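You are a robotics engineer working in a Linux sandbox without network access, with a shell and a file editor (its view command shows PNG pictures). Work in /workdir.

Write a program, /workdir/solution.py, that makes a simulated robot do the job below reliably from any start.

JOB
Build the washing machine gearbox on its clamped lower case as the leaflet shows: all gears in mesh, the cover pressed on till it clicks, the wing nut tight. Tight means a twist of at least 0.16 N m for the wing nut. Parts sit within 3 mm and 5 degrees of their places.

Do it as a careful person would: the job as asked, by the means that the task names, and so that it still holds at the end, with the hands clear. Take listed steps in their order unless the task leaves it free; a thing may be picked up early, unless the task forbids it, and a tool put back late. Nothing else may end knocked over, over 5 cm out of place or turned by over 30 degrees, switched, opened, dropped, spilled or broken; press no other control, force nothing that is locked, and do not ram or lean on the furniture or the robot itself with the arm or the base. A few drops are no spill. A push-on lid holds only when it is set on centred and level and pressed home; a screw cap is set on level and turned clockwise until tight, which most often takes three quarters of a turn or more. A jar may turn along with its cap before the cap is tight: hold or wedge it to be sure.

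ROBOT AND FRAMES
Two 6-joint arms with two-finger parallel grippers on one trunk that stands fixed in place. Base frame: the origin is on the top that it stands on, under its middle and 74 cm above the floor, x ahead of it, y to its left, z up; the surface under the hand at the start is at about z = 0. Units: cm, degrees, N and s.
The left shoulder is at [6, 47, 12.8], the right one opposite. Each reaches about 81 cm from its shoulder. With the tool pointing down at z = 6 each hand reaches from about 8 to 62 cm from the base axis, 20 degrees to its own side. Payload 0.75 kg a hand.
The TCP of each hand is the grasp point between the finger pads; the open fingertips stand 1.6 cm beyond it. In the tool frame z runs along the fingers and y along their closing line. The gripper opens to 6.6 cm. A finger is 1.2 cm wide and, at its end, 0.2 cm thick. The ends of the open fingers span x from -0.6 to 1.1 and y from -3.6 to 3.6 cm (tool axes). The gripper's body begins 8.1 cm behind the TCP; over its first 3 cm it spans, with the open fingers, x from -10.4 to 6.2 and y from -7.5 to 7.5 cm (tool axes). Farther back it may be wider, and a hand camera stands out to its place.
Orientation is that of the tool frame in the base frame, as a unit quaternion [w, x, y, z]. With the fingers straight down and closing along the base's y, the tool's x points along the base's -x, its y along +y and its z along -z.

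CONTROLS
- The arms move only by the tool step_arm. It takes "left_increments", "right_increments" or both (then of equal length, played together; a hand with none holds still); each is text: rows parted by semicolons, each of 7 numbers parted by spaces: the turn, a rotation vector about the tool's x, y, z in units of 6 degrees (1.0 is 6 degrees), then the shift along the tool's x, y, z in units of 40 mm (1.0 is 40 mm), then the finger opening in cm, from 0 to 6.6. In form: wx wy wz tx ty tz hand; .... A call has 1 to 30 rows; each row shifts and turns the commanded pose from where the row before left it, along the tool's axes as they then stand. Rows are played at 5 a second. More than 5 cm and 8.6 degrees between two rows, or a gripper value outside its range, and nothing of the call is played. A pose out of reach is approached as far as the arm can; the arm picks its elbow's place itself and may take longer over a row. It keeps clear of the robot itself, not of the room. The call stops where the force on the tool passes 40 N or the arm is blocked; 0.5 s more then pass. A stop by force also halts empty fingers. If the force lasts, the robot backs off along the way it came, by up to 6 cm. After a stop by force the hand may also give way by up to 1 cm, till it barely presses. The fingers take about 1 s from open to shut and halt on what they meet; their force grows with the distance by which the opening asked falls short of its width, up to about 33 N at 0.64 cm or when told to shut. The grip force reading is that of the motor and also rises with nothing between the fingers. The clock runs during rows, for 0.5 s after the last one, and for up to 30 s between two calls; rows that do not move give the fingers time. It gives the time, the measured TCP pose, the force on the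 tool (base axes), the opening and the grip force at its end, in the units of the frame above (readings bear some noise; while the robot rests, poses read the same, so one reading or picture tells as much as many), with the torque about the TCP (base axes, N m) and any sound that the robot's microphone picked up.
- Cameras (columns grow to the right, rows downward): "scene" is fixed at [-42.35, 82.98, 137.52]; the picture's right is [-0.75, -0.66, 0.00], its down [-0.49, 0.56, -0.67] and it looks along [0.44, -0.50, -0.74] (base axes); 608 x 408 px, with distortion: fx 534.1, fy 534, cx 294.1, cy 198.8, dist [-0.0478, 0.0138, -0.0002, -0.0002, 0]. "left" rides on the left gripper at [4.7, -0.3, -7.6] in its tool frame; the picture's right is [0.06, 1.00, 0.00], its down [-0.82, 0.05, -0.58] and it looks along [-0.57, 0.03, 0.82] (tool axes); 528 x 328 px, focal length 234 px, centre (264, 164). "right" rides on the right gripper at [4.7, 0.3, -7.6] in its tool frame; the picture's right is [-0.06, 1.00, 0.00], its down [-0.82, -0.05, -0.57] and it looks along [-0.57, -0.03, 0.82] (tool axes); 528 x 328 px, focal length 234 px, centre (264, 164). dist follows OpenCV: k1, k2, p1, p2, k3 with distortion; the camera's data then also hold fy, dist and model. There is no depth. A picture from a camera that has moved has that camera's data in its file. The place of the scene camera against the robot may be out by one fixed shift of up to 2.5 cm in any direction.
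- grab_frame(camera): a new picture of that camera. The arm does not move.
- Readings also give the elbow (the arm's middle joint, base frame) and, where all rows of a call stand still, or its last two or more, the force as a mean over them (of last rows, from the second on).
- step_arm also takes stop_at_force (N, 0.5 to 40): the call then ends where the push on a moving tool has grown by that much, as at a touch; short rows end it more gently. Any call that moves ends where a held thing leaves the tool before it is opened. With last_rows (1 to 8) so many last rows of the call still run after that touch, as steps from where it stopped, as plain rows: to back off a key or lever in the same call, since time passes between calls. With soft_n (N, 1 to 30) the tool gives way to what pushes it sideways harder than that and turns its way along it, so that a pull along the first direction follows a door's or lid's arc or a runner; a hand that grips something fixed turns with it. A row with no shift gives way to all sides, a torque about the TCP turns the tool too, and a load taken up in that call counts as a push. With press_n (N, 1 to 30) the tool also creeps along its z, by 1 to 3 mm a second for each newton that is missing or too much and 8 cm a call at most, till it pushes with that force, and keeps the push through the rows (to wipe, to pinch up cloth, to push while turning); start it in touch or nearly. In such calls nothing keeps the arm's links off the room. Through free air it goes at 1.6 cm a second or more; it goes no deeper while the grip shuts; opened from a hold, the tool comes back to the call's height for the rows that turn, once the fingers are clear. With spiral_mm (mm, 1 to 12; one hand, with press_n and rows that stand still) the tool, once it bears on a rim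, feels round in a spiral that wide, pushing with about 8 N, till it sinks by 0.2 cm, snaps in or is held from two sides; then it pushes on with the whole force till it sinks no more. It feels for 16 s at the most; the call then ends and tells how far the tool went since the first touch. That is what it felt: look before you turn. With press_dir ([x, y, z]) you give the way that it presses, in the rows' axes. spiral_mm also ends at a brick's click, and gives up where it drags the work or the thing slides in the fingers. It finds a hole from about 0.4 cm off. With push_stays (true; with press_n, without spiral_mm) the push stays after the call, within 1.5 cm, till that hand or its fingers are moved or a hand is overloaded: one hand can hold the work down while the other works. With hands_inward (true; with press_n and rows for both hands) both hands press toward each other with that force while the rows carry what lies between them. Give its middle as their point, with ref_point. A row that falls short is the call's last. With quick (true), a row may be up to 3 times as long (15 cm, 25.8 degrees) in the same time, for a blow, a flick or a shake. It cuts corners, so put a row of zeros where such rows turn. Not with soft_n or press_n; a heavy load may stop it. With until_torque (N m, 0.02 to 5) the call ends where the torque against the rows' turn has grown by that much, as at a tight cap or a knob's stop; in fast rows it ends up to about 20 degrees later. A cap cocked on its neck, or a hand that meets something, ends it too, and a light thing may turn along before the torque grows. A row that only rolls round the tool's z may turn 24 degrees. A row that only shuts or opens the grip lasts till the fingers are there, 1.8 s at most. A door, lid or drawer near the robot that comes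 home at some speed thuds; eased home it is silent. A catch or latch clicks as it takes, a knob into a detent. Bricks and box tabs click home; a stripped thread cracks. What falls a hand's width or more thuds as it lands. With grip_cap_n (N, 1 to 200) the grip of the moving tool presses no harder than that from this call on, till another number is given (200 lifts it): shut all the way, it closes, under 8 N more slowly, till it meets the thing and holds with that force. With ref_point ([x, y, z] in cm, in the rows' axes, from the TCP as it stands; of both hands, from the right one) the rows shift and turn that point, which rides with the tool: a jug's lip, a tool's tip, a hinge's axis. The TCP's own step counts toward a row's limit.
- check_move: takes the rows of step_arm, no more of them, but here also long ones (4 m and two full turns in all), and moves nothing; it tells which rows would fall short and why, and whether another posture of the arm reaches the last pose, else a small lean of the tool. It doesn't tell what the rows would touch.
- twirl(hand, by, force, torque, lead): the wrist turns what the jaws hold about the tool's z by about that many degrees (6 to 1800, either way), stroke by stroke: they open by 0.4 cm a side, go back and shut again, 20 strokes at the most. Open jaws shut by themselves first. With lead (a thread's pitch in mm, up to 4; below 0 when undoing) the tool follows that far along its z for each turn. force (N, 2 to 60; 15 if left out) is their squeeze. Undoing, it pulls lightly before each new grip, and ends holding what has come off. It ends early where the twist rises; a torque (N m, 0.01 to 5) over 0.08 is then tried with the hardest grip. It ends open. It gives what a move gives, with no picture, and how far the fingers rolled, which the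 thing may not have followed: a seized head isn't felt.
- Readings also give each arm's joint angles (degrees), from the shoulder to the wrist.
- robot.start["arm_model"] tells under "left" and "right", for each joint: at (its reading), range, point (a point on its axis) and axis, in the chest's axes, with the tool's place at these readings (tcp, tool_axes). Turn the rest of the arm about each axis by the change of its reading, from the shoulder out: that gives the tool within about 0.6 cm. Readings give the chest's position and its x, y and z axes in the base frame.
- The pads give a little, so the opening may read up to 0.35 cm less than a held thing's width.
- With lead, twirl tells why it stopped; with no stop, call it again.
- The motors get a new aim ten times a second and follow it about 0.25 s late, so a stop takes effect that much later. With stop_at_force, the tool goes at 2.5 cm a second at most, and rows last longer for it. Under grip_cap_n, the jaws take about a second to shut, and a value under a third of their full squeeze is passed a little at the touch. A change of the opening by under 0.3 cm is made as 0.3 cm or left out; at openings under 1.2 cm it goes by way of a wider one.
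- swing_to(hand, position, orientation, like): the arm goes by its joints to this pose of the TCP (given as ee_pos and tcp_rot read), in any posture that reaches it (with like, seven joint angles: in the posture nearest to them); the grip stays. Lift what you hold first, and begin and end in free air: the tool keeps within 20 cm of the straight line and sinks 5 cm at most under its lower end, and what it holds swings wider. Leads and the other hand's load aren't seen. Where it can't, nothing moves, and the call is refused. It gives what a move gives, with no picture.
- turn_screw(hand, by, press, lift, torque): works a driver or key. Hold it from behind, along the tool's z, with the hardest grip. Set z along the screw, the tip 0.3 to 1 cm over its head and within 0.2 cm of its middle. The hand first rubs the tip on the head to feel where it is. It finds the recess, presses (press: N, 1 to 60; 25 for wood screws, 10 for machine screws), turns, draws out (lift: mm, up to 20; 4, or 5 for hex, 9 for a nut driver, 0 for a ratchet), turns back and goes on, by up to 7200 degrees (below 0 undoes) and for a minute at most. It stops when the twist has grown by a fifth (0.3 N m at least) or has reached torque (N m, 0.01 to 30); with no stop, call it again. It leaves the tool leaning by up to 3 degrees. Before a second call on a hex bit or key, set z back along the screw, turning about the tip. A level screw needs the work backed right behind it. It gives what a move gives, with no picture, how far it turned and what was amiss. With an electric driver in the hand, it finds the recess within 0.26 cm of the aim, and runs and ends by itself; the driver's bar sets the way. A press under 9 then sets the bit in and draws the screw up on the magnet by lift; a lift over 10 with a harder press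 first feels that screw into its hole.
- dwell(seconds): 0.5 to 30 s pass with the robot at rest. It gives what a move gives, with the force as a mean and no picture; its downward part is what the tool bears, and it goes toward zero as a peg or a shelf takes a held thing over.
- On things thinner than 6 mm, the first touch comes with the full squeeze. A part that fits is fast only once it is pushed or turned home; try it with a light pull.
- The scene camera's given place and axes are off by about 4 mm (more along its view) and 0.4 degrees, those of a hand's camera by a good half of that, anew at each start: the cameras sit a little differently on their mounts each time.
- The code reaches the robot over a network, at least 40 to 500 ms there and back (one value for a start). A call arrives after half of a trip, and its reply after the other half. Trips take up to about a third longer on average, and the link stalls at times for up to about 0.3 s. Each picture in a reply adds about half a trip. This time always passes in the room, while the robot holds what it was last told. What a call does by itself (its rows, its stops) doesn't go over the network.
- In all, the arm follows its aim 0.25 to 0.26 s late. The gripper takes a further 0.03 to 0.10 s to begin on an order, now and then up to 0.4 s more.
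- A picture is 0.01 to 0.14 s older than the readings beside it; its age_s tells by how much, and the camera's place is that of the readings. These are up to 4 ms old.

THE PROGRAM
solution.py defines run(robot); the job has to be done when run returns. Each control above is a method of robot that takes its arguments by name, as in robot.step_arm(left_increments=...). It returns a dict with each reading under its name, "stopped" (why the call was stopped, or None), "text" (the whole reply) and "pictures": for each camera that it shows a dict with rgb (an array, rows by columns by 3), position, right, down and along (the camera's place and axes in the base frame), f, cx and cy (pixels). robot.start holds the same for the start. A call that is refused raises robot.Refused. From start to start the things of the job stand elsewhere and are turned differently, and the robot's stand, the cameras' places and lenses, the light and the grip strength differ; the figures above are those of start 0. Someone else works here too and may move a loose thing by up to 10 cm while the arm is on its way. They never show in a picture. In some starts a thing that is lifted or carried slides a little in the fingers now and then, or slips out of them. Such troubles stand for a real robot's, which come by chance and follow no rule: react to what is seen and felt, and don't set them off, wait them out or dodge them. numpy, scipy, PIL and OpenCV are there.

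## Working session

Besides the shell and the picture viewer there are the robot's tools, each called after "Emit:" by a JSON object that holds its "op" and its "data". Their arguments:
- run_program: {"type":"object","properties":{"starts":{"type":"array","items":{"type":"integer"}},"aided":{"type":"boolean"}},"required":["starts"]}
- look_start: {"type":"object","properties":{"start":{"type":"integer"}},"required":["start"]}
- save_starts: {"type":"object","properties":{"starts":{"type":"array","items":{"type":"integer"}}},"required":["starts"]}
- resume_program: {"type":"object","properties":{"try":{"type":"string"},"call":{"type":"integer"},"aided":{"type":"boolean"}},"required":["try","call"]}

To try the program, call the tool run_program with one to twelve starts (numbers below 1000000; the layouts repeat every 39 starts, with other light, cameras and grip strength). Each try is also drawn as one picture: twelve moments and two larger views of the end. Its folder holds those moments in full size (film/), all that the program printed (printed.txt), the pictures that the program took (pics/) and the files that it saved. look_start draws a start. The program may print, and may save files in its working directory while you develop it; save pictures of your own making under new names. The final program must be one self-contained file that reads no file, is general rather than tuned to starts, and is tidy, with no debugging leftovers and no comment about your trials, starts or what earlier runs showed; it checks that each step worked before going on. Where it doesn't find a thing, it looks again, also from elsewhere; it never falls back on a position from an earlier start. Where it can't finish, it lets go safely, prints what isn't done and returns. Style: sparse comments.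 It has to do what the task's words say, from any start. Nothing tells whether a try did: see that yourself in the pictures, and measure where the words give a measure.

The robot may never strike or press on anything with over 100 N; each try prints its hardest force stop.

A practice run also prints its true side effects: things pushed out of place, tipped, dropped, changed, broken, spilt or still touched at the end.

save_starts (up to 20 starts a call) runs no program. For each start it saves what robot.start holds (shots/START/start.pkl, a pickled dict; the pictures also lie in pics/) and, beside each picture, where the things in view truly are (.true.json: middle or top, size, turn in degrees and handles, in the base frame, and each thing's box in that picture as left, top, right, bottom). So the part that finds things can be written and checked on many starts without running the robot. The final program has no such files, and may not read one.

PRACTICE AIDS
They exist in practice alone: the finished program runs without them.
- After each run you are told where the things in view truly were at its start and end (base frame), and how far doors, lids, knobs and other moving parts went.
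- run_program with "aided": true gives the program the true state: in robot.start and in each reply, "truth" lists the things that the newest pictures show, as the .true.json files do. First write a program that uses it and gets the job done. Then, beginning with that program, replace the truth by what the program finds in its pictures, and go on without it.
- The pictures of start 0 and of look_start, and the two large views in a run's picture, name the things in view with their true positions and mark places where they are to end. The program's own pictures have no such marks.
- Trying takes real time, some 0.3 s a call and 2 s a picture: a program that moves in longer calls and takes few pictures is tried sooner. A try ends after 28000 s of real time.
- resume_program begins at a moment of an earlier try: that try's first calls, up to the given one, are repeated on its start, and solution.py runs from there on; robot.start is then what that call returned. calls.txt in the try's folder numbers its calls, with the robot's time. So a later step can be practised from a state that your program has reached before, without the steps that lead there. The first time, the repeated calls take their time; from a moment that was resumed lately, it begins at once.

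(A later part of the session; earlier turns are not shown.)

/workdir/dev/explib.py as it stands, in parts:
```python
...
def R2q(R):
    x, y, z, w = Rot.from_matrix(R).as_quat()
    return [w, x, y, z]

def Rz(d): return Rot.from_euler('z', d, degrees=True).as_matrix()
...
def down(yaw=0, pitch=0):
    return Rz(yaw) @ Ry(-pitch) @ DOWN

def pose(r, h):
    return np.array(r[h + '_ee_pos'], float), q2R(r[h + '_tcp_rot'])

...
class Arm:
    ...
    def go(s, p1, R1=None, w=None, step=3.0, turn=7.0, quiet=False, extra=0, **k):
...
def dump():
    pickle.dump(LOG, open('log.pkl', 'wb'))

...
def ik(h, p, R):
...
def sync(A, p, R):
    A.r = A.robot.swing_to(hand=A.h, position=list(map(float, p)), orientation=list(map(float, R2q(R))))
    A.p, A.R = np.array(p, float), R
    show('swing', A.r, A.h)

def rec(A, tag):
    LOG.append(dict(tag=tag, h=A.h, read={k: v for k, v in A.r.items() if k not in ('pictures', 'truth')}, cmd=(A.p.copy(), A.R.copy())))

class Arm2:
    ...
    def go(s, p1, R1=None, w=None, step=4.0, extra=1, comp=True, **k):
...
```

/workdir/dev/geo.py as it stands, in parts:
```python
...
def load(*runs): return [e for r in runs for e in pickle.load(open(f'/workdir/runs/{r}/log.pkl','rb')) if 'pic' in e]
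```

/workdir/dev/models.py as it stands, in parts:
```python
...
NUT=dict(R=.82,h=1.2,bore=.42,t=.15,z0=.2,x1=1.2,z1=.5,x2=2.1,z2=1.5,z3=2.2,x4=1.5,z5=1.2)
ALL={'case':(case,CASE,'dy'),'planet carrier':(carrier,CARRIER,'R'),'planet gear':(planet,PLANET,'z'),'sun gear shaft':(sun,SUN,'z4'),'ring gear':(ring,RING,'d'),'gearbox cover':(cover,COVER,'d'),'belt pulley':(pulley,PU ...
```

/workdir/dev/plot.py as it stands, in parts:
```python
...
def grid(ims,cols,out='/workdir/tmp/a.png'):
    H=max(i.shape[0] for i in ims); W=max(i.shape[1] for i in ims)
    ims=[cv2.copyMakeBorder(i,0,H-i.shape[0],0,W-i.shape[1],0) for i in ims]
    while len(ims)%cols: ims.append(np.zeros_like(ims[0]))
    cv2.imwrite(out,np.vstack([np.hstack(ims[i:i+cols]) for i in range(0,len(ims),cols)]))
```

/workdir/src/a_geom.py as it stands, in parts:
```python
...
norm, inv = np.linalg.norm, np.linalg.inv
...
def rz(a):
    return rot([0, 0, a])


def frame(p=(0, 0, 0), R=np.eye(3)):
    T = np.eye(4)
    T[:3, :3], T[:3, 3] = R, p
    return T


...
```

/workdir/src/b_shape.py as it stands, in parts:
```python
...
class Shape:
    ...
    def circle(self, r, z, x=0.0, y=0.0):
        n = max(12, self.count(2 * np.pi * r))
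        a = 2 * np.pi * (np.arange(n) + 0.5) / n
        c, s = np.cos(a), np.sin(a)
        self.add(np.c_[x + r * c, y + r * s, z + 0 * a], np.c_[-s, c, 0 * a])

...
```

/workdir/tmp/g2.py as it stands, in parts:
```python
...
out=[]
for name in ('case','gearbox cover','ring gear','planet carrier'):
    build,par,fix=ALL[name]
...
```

```bash
cd /workdir && cat > tmp/g4.py <<'EOF'
import sys; sys.path.insert(0,'dev')
from geo import *
import explib as X
ims={'left':[],'right':[]}
for s in range(20):
    d=pickle.load(open(f'shots/{s}/start.pkl','rb'))
    for h in ims:
        p=d['pictures'][h]; ims[h].append(p['rgb'])
        T=frame(*X.pose(d,h)); C=frame(p['position'],np.c_[p['right'],p['down'],p['along']]); M=inv(T)@C
        if s<5: print(s,h,M[:3,3],M[:3,0],M[:3,2],d[h+'_width'])
out=[]
for h in ims:
    a=np.median(np.array(ims[h]),0).astype(np.uint8)
    out.append(cv2.resize((255*(a[::-1,::-1,::-1]/255.)**.6).astype(np.uint8),None,fx=2,fy=2,interpolation=cv2.INTER_CUBIC))
L=[e for e in load('007_start1') if e['tag']=='finger']
for e in L[8],L[9]: out.append(cv2.resize((255*(e['pic']['rgb'][::-1,::-1,::-1]/255.)**.6).astype(np.uint8),None,fx=2,fy=2,interpolation=cv2.INTER_CUBIC))
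grid(out,2)
EOF
python3 tmp/g4.py
```

```text
0 left [ 4.645 -0.299 -7.525] [ 0.061  0.998 -0.001] [-0.573  0.036  0.818] 6.59
0 right [ 4.726  0.259 -7.614] [-0.059  0.998  0.   ] [-0.574 -0.034  0.818] 6.59
1 left [ 4.736 -0.26  -7.504] [0.059 0.998 0.001] [-0.575  0.034  0.818] 6.6
1 right [ 4.69   0.328 -7.607] [-0.059  0.998  0.   ] [-0.573 -0.034  0.819] 6.6
2 left [ 4.71  -0.264 -7.514] [0.061 0.998 0.002] [-0.574  0.033  0.818] 6.6
2 right [ 4.675  0.288 -7.606] [-0.061  0.998  0.001] [-0.575 -0.036  0.818] 6.6
3 left [ 4.73  -0.304 -7.517] [ 0.06   0.998 -0.   ] [-0.574  0.035  0.818] 6.59
3 right [ 4.711  0.329 -7.614] [-0.06   0.998 -0.002] [-0.574 -0.033  0.818] 6.59
4 left [ 4.719 -0.278 -7.532] [ 0.062  0.998 -0.   ] [-0.574  0.036  0.818] 6.59
4 right [ 4.701  0.239 -7.614] [-0.058  0.998  0.   ] [-0.573 -0.034  0.819] 6.59
```

View /workdir/tmp/a.png

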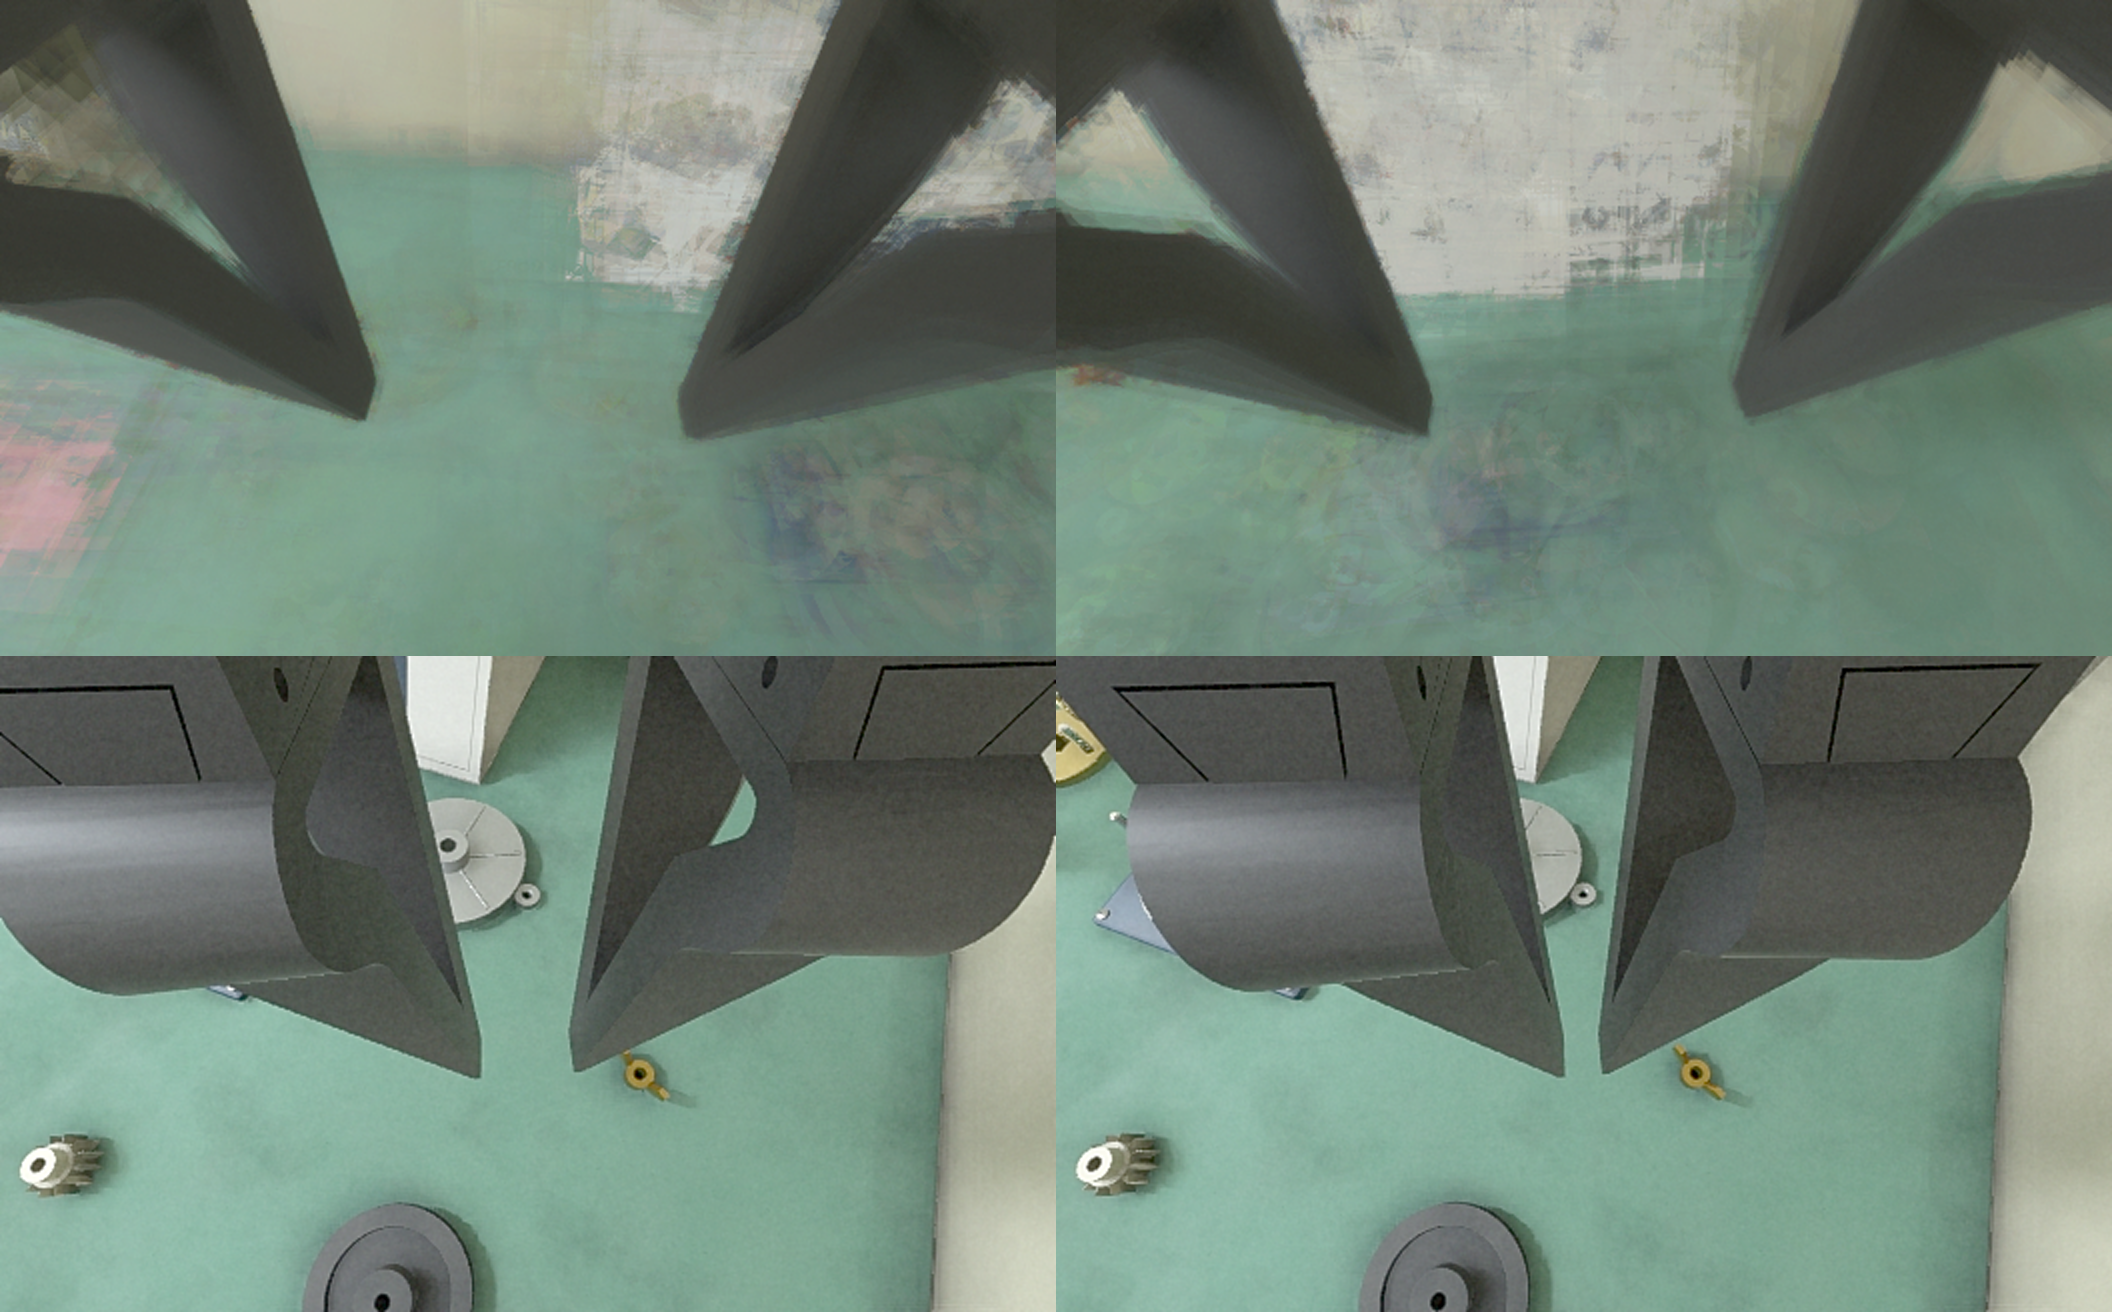

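```bash
cd /workdir && cat dev/e4.py && cat > tmp/g5.py <<'EOF'
import sys,json,glob; sys.path.insert(0,'dev')
from geo import *
import explib as X
ims=[]
for s in range(20):
    th={}
    for f in glob.glob(f'shots/{s}/pics/*.true.json'):
        for t in json.load(open(f))['things']: th[(t['name'],*t['centre'])]=t
    im=np.full((300,440,3),255,np.uint8); P=lambda x,y:(int(200-3.4*y),int(280-3.4*x))
    for y in(47,-47): cv2.circle(im,P(6,y),int(3.4*58),(200,200,200),1); cv2.circle(im,P(6,y),int(3.4*22),(200,200,200),1)
    col={'planet carrier':(0,200,200),'planet gear':(0,160,0),'sun gear shaft':(255,0,0),'ring gear':(0,100,255),'gearbox cover':(150,150,150),'belt pulley':(0,0,0),'wing nut':(200,0,200)}
    for t in th.values():
        x,y,_=t['centre']
        if t['name'] in col: cv2.circle(im,P(x,y),int(3.4*max(t['size'][1],3)/2),col[t['name']],-1)
        else:
            c=[P(*(np.array([x,y,0])+rz(t['yaw'])@[a*t['size'][0]/2,b*t['size'][1]/2,0])[:2]) for a,b in((1,1),(1,-1),(-1,-1),(-1,1))]
            cv2.polylines(im,[np.array(c)],True,(0,0,200),1)
    cv2.putText(im,str(s),(5,20),0,.7,(0,0,0),1); cv2.rectangle(im,(0,0),(439,299),(0,0,0)); ims.append(im)
grid(ims,4)
L=pickle.load(open('runs/006_start0/log.pkl','rb'))
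for e in L[:75]:
    r=e['read']; q=X.ik(e['h'],*X.pose(r,e['h'])); qc=X.ik(e['h'],*e['cmd']); print(e['tag'],r['t'],(e['cmd'][0]).round(2),r[e['h']+'_ee_pos'],(q-qc).round(2))
EOF
python3 tmp/g5.py
```

```text
def run(robot):
    L, R = Arm(robot, 'left'), Arm(robot, 'right')
    sync(L, [30, 35, 25], down())
    print(L.r['text'])
    c = np.array([39, -10, 14.])
    az = np.degrees(np.arctan2(37, 33))
    sync(R, c + [0, 0, 5], down(az)); rec(R, 'sw')
    R.go(c); rec(R, 'c')
    for i in range(3):
        R.r = robot.dwell(seconds=1); rec(R, 'dwell')
    rad, tan, up = Rz(az).T
    for name, d in (('z', up), ('rad', rad), ('tan', tan)):
        for k in list(range(1, 13)) + list(range(11, -13, -1)) + list(range(-11, 1)):
            R.go(c + d * k * (0.2 if name == 'z' else 0.1), quiet=True); rec(R, name)
    rng = np.random.default_rng(0)
    for i in range(40):
        R.go(c + rng.normal(size=3) * rng.choice([0.2, 1, 2]), Rot.from_rotvec(rng.normal(size=3) * 0.02).as_matrix() @ down(az), quiet=True); rec(R, 'rnd')
        if i % 4 == 0:
            R.r = robot.dwell(seconds=1); rec(R, 'dwell')
    dump()
sw 3.3 [ 39. -10.  19.] [38.72, -10.19, 18.33] [0.08 0.35 0.71 0.05 0.43 0.45]
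c 4.3 [ 39. -10.  14.] [38.89, -10.08, 13.47] [ 0.11  0.57  0.08 -0.19  0.32  0.39]
dwell 5.9 [ 39. -10.  14.] [38.86, -10.11, 13.3] [ 0.14  0.63  0.31 -0.25  0.18  0.42]
dwell 7.5 [ 39. -10.  14.] [38.84, -10.11, 13.26] [ 0.15  0.61  0.42 -0.25  0.09  0.44]
dwell 9.2 [ 39. -10.  14.] [38.83, -10.11, 13.24] [ 0.16  0.59  0.48 -0.25  0.05  0.4 ]
z 10.0 [ 39.  -10.   14.2] [38.82, -10.11, 13.23] [ 0.15  0.7   0.71 -0.2  -0.18  0.39]
z 10.8 [ 39.  -10.   14.4] [38.75, -10.17, 13.32] [ 0.19  0.62  1.05 -0.26 -0.29  0.32]
z 11.7 [ 39.  -10.   14.6] [38.78, -10.15, 13.56] [ 0.18  0.68  0.87 -0.26 -0.18  0.31]
z 12.5 [ 39.  -10.   14.8] [38.78, -10.17, 13.74] [ 0.16  0.64  0.98 -0.26 -0.24  0.29]
z 13.5 [ 39. -10.  15.] [38.8, -10.14, 13.96] [ 0.17  0.7   0.83 -0.26 -0.16  0.3 ]
z 14.3 [ 39.  -10.   15.2] [38.77, -10.18, 14.0] [ 0.13  0.77  1.03 -0.16 -0.22  0.35]
z 15.2 [ 39.  -10.   15.4] [38.73, -10.2, 14.05] [ 0.17  0.81  1.26 -0.22 -0.33  0.4 ]
z 16.0 [ 39.  -10.   15.6] [38.77, -10.16, 14.32] [ 0.14  0.79  1.15 -0.16 -0.36  0.37]
z 16.8 [ 39.  -10.   15.8] [38.8, -10.14, 14.59] [ 0.15  0.76  1.06 -0.21 -0.35  0.38]
z 17.6 [ 39. -10.  16.] [38.81, -10.1, 14.88] [ 0.19  0.74  0.93 -0.26 -0.29  0.31]
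z 18.4 [ 39.  -10.   16.2] [38.8, -10.15, 14.97] [ 0.14  0.71  1.18 -0.21 -0.41  0.37]
z 19.3 [ 39.  -10.   16.4] [38.83, -10.09, 15.28] [ 0.18  0.76  0.89 -0.26 -0.28  0.4 ]
z 20.1 [ 39.  -10.   16.2] [38.86, -10.07, 15.3] [ 0.13  0.8   0.4  -0.15  0.13  0.35]
z 20.9 [ 39. -10.  16.] [38.91, -10.05, 15.28] [ 0.12  0.83  0.01 -0.2   0.38  0.34]
z 21.7 [ 39.  -10.   15.8] [38.96, -9.96, 15.19] [ 0.14  0.85 -0.24 -0.19  0.36  0.26]
z 22.5 [ 39.  -10.   15.6] [38.97, -9.94, 15.09] [ 0.13  0.77 -0.31 -0.13  0.35  0.24]
z 23.4 [ 39.  -10.   15.4] [39.0, -9.96, 14.86] [ 0.09  0.79 -0.28 -0.14  0.3   0.2 ]
z 24.2 [ 39.  -10.   15.2] [38.96, -9.99, 14.52] [ 0.12  0.82 -0.06 -0.19  0.2   0.24]
z 25.0 [ 39. -10.  15.] [38.96, -9.96, 14.31] [ 0.14  0.88 -0.14 -0.19  0.23  0.26]
z 25.8 [ 39.  -10.   14.8] [38.94, -9.99, 14.09] [ 0.14  0.81  0.02 -0.19  0.14  0.26]
z 26.7 [ 39.  -10.   14.6] [38.97, -9.98, 14.0] [ 0.1   0.74 -0.07 -0.14  0.15  0.22]
z 27.5 [ 39.  -10.   14.4] [38.95, -9.99, 13.71] [ 0.13  0.83 -0.06 -0.19  0.19  0.25]
z 28.3 [ 39.  -10.   14.2] [38.92, -10.03, 13.5] [ 0.12  0.73  0.14 -0.19  0.1   0.25]
z 29.1 [ 39. -10.  14.] [38.97, -9.98, 13.45] [ 0.11  0.66 -0.04 -0.18  0.09  0.24]
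z 29.9 [ 39.  -10.   13.8] [38.96, -10.0, 13.24] [ 0.09  0.7  -0.09 -0.13  0.2   0.32]
z 30.8 [ 39.  -10.   13.6] [39.0, -9.97, 13.18] [ 0.1   0.7  -0.36 -0.18  0.37  0.23]
z 31.6 [ 39.  -10.   13.4] [38.96, -10.02, 12.79] [ 0.09  0.61  0.16 -0.18 -0.06  0.22]
z 32.4 [ 39.  -10.   13.2] [39.0, -9.98, 12.75] [ 0.11  0.62 -0.16 -0.23  0.15  0.24]
z 33.2 [ 39. -10.  13.] [38.93, -10.01, 12.56] [ 0.13  0.55 -0.06 -0.18  0.23  0.26]
z 34.1 [ 39.  -10.   12.8] [38.92, -10.07, 12.27] [ 0.09  0.46  0.26 -0.18 -0.01  0.22]
z 34.9 [ 39.  -10.   12.6] [38.92, -10.04, 12.14] [ 0.11  0.49  0.06 -0.18  0.15  0.25]
z 35.7 [ 39.  -10.   12.4] [38.94, -10.05, 12.06] [ 0.11  0.4  -0.   -0.23  0.21  0.25]
z 36.5 [ 39.  -10.   12.2] [38.92, -10.09, 11.78] [ 0.09  0.33  0.26 -0.23  0.01  0.24]
z 37.4 [ 39. -10.  12.] [38.95, -10.06, 11.75] [ 0.07  0.25  0.06 -0.17  0.14  0.2 ]
z 38.2 [ 39.  -10.   11.8] [38.92, -10.07, 11.45] [ 0.08  0.23  0.29 -0.17 -0.07  0.22]
z 39.0 [ 39.  -10.   11.6] [38.95, -10.03, 11.41] [ 0.11  0.21  0.02 -0.22  0.12  0.25]
z 39.9 [ 39.  -10.   11.8] [38.93, -10.03, 11.39] [ 0.13  0.25  0.37 -0.22 -0.27  0.27]
z 40.7 [ 39. -10.  12.] [38.89, -10.13, 11.39] [ 0.07  0.37  0.57 -0.18 -0.22  0.21]
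z 41.5 [ 39.  -10.   12.2] [38.78, -10.2, 11.41] [ 0.09  0.42  0.83 -0.15 -0.18  0.23]
z 42.3 [ 39.  -10.   12.4] [38.76, -10.22, 11.49] [ 0.12  0.5   0.92 -0.2  -0.2   0.26]
z 43.1 [ 39.  -10.   12.6] [38.76, -10.23, 11.6] [ 0.14  0.62  0.9  -0.26 -0.15  0.28]
z 44.0 [ 39.  -10.   12.8] [38.77, -10.22, 11.75] [ 0.13  0.66  0.93 -0.26 -0.22  0.28]
z 44.8 [ 39. -10.  13.] [38.74, -10.26, 11.86] [ 0.11  0.64  1.13 -0.21 -0.3   0.25]
z 45.6 [ 39.  -10.   13.2] [38.8, -10.21, 12.11] [ 0.07  0.67  0.99 -0.16 -0.33  0.21]
z 46.5 [ 39.  -10.   13.4] [38.8, -10.19, 12.25] [ 0.11  0.83  0.85 -0.21 -0.19  0.25]
z 47.3 [ 39.  -10.   13.6] [38.77, -10.21, 12.37] [ 0.12  0.76  1.11 -0.21 -0.39  0.26]
z 48.1 [ 39.  -10.   13.8] [38.78, -10.16, 12.62] [ 0.13  0.91  0.76 -0.17 -0.09  0.26]
z 49.0 [ 39. -10.  14.] [38.75, -10.19, 12.76] [ 0.12  0.9   0.9  -0.12 -0.11  0.24]
rad 49.8 [39.07 -9.93 14.  ] [38.86, -10.08, 13.0] [ 0.12  0.68  0.79 -0.16 -0.15  0.25]
rad 50.6 [39.13 -9.85 14.  ] [38.95, -9.98, 13.21] [ 0.08  0.47  0.74 -0.04 -0.18  0.19]
rad 51.4 [39.2  -9.78 14.  ] [39.03, -9.91, 13.29] [ 0.08  0.38  0.73 -0.09 -0.19  0.2 ]
rad 52.2 [39.27 -9.7  14.  ] [39.05, -9.9, 13.29] [ 0.07  0.19  1.04 -0.09 -0.32  0.19]
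rad 53.1 [39.33 -9.63 14.  ] [39.12, -9.81, 13.29] [ 0.08  0.22  1.   -0.09 -0.3   0.2 ]
rad 53.9 [39.4  -9.55 14.  ] [39.23, -9.73, 13.3] [ 0.04  0.29  0.86 -0.09 -0.23  0.16]
rad 54.7 [39.47 -9.48 14.  ] [39.28, -9.64, 13.3] [ 0.05  0.38  0.71 -0.04 -0.07  0.17]
rad 55.5 [39.53 -9.4  14.  ] [39.36, -9.57, 13.3] [ 0.04  0.39  0.7  -0.04 -0.06  0.15]
rad 56.4 [39.6  -9.33 14.  ] [39.43, -9.48, 13.34] [ 0.05  0.41  0.58 -0.04  0.04  0.16]
rad 57.2 [39.67 -9.25 14.  ] [39.49, -9.44, 13.34] [ 0.02  0.33  0.7  -0.04 -0.01  0.14]
rad 58.0 [39.73 -9.18 14.  ] [39.52, -9.41, 13.34] [ 0.04  0.11  1.09 -0.09 -0.27  0.16]
rad 58.9 [39.8 -9.1 14. ] [39.61, -9.31, 13.3] [ 0.02  0.28  0.87 -0.04 -0.13  0.14]
rad 59.7 [39.73 -9.18 14.  ] [39.63, -9.3, 13.3] [ 0.01  0.57  0.37 -0.04  0.08  0.13]
rad 60.5 [39.67 -9.25 14.  ] [39.62, -9.31, 13.28] [ 0.01  0.79  0.05 -0.04  0.19  0.13]
rad 61.3 [39.6  -9.33 14.  ] [39.59, -9.33, 13.16] [ 0.06  1.   -0.08 -0.15  0.15  0.19]
rad 62.2 [39.53 -9.4  14.  ] [39.5, -9.44, 12.87] [ 0.04  1.26  0.05 -0.11  0.12  0.16]
rad 63.0 [39.47 -9.48 14.  ] [39.47, -9.47, 12.74] [ 0.03  1.51 -0.12 -0.06  0.15  0.14]
rad 63.9 [39.4  -9.55 14.  ] [39.39, -9.54, 12.52] [ 0.05  1.75 -0.1  -0.07  0.14  0.16]
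rad 64.7 [39.33 -9.63 14.  ] [39.35, -9.61, 12.33] [ 0.03  2.05 -0.24 -0.08  0.23  0.15]
rad 65.6 [39.27 -9.7  14.  ] [39.31, -9.68, 12.18] [ 0.01  2.14 -0.09 -0.08 -0.    0.13]
rad 66.4 [39.2  -9.78 14.  ] [39.27, -9.73, 12.11] [ 0.03  2.36 -0.32 -0.14  0.16  0.16]
rad 67.2 [39.13 -9.85 14.  ] [39.14, -9.86, 11.83] [ 0.03  2.53 -0.06 -0.1   0.09  0.25]
```

View /workdir/tmp/a.png

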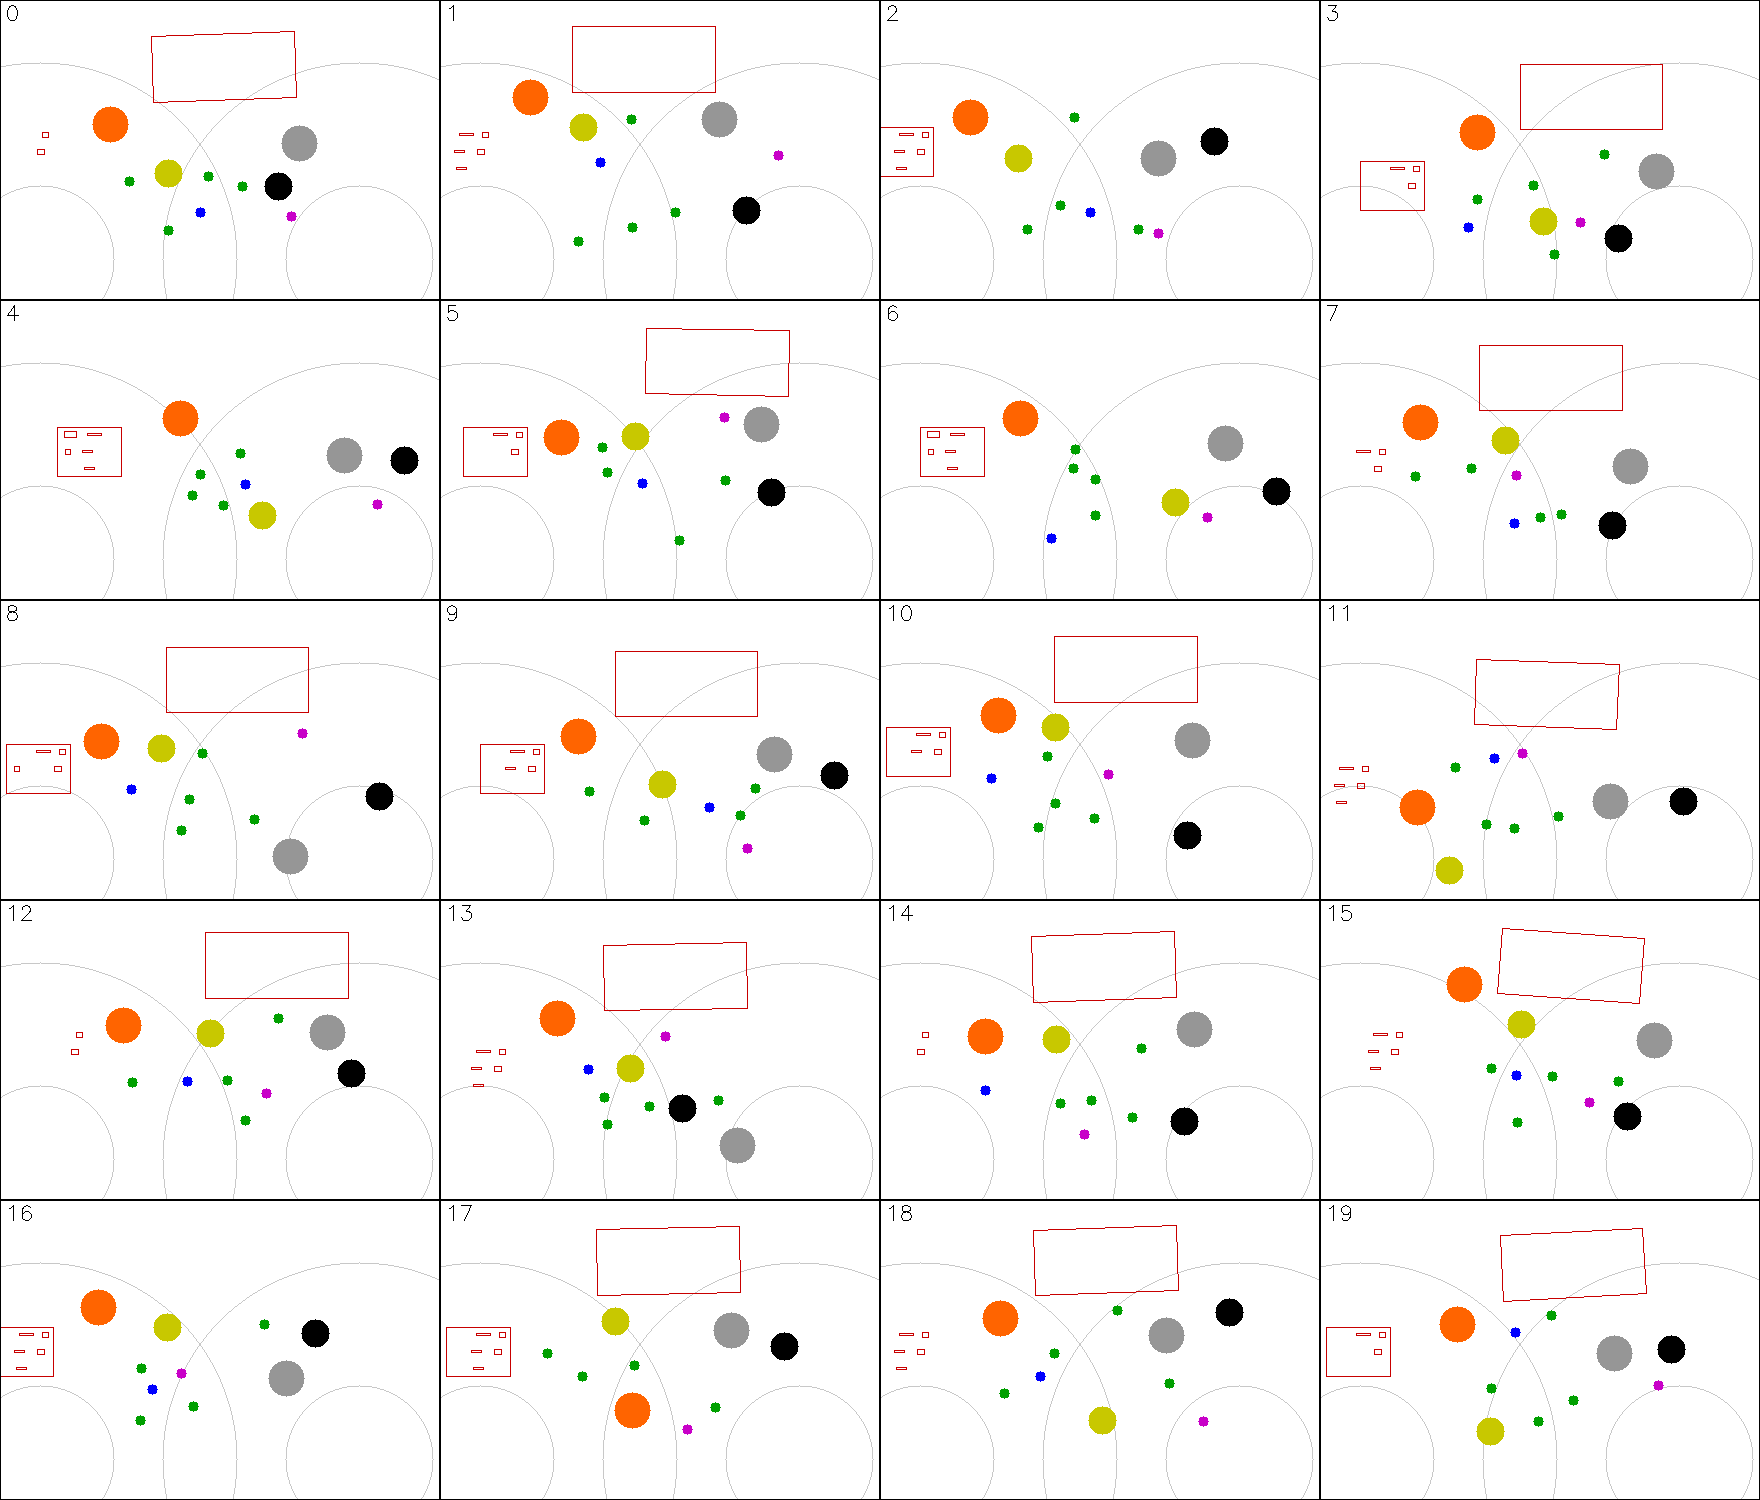

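```bash
cd /workdir && cat > dev/e6.py <<'EOF'
def run(robot):
    L, R = Arm(robot, 'left'), Arm(robot, 'right')
    sync(L, [30, 35, 25], down())
    c = np.array([39, -10, 26.])
    az = np.degrees(np.arctan2(37, 33))
    rad, tan, up = Rz(az).T
    d = -0.2 * up + 0.12 * tan - 0.1 * rad
    for mode in ('plain', 'still', 'tiny', 'swing', 'dwell', 'zero'):
        sync(R, c + [0, 0, 0], down(az, 15))
        R.go(c + 15 * d, step=1.0, quiet=True)
        for k in range(16, 34):
            if mode == 'swing':
                R.r = robot.swing_to(hand='right', position=list(map(float, c + k * d)), orientation=list(map(float, R2q(R.R)))); R.p = c + k * d
            else:
                R.go(c + k * d, quiet=True, extra=3 if mode == 'still' else 0, step=0.07 if mode == 'tiny' else 3)
            rec(R, mode)
            if mode == 'dwell':
                R.r = robot.dwell(seconds=0.5); rec(R, ' dwell')
            if mode == 'zero':
                for j in range(2):
                    R.go(R.p, quiet=True); rec(R, ' zero')
    dump()
EOF
cat dev/explib.py dev/e6.py > solution.py
```

```text
(no output)
```

Emit:
{"op": "run_program", "data": {"starts": [0], "aided": true}}

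```text
start 0: the program ran to its end; ended at 179 s after 175 calls; force stops 0; side effects: none; picture: runs/008_start0/film.png
truly, at the start (base frame, cm): planet carrier middle [31.4, 9.4, 1.6], turned -66.0 degrees; planet gear middle [29.1, 20.6, 1.2], turned -68.0 degrees; planet gear middle [30.4, -2.4, 1.2], turned -14.0 degrees; planet gear middle [14.5, 9.4, 1.2], turned 40.0 degrees; planet gear middle [27.4, -12.6, 1.2], turned 21.0 degrees; sun gear shaft middle [19.9, -0.1, 4.0], turned -171.0 degrees; ring gear middle [45.6, 26.4, 0.8], turned 55.0 degrees; belt pulley middle [27.4, -23.2, 1.1], turned -93.0 degrees; gearbox cover middle [40.1, -29.2, 1.4], turned -98.0 degrees; wing nut middle [18.8, -27.0, 1.1], turned -15.0 degrees; leaflet middle [62.6, -7.0, 13.3], turned -88.0 degrees; buzzer middle [42.7, 45.5, 1.8], turned -90.0 degrees; white relay middle [37.7, 46.7, 1.9], turned -90.0 degrees
truly, at the end (base frame, cm): planet carrier middle [31.4, 9.4, 1.6], turned -66.0 degrees; planet gear middle [29.1, 20.6, 1.2], turned -68.0 degrees; planet gear middle [30.4, -2.4, 1.2], turned -14.0 degrees; planet gear middle [14.5, 9.4, 1.2], turned 40.0 degrees; planet gear middle [27.4, -12.6, 1.2], turned 21.0 degrees; sun gear shaft middle [19.9, -0.1, 4.0], turned -171.0 degrees; ring gear middle [45.6, 26.4, 0.8], turned 55.0 degrees; belt pulley middle [27.4, -23.2, 1.1], turned -93.0 degrees; gearbox cover middle [40.1, -29.2, 1.4], turned -98.0 degrees; wing nut middle [18.8, -27.0, 1.1], turned -15.0 degrees; white relay middle [37.7, 46.7, 1.9], turned -90.0 degrees; buzzer middle [42.7, 45.5, 1.8], turned -90.0 degrees; ceramic fuse middle [32.7, 52.5, 2.1], turned -90.0 degrees; leaflet middle [62.6, -7.0,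 13.3], turned -88.0 degrees; rectifier module middle [37.7, 53.0, 2.1], turned -90.0 degrees; control card middle [42.7, 51.0, 2.5], turned -90.0 degrees
swing t 1.8 p [30.24 34.74 24.35] rot [-0.11  1.26  0.8 ] F [4.3, -3.5, 3.1] T [0.08, 0.14, 0.04] w 6.59 0.0 q [26.9, -15.5, 0.0, 103.5, -0.1, 93.5, 26.7] stop None 
swing t 3.3 p [ 38.68 -10.18  25.3 ] rot [ 48.26 -13.52   0.11] F [-5.7, -6.6, -3.5] T [-0.12, 0.04, -0.03] w 6.59 0.0 q [48.4, 18.3, 0.0, 61.5, 0.0, 86.7, 0.0] stop None 
swing t 20.8 p [ 38.85 -10.07  25.2 ] rot [ 48.3  -14.14  -0.18] F [-6.9, -6.5, -4.5] T [0.05, -0.11, -0.01] w 6.59 0.0 q [48.4, 18.1, 0.0, 62.0, -0.2, 85.8, 0.0] stop None 
swing t 49.2 p [ 38.84 -10.07  25.28] rot [ 48.3  -14.14  -0.18] F [-5.9, -6.7, -4.9] T [0.01, -0.06, -0.03] w 6.59 0.1 q [48.4, 18.2, 0.0, 61.8, -0.2, 85.9, 0.1] stop None 
swing t 77.6 p [ 38.79 -10.05  25.24] rot [ 48.3  -14.14  -0.18] F [-6.9, -6.5, -4.8] T [0.07, -0.11, -0.02] w 6.59 0.0 q [48.5, 18.1, 0.0, 62.0, -0.2, 85.8, 0.1] stop None 
swing t 95.3 p [ 38.79 -10.06  25.25] rot [ 48.3  -14.14  -0.18] F [-5.5, -8.0, -4.8] T [0.05, -0.07, 0.0] w 6.59 0.0 q [48.5, 18.1, 0.0, 61.9, -0.2, 85.9, 0.1] stop None 
swing t 133.0 p [ 38.83 -10.02  25.28] rot [ 48.3  -14.14  -0.18] F [-5.4, -6.3, -4.4] T [0.04, -0.1, -0.04] w 6.59 0.0 q [48.5, 18.3, 0.0, 61.7, -0.2, 86.0, 0.1] stop None
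```

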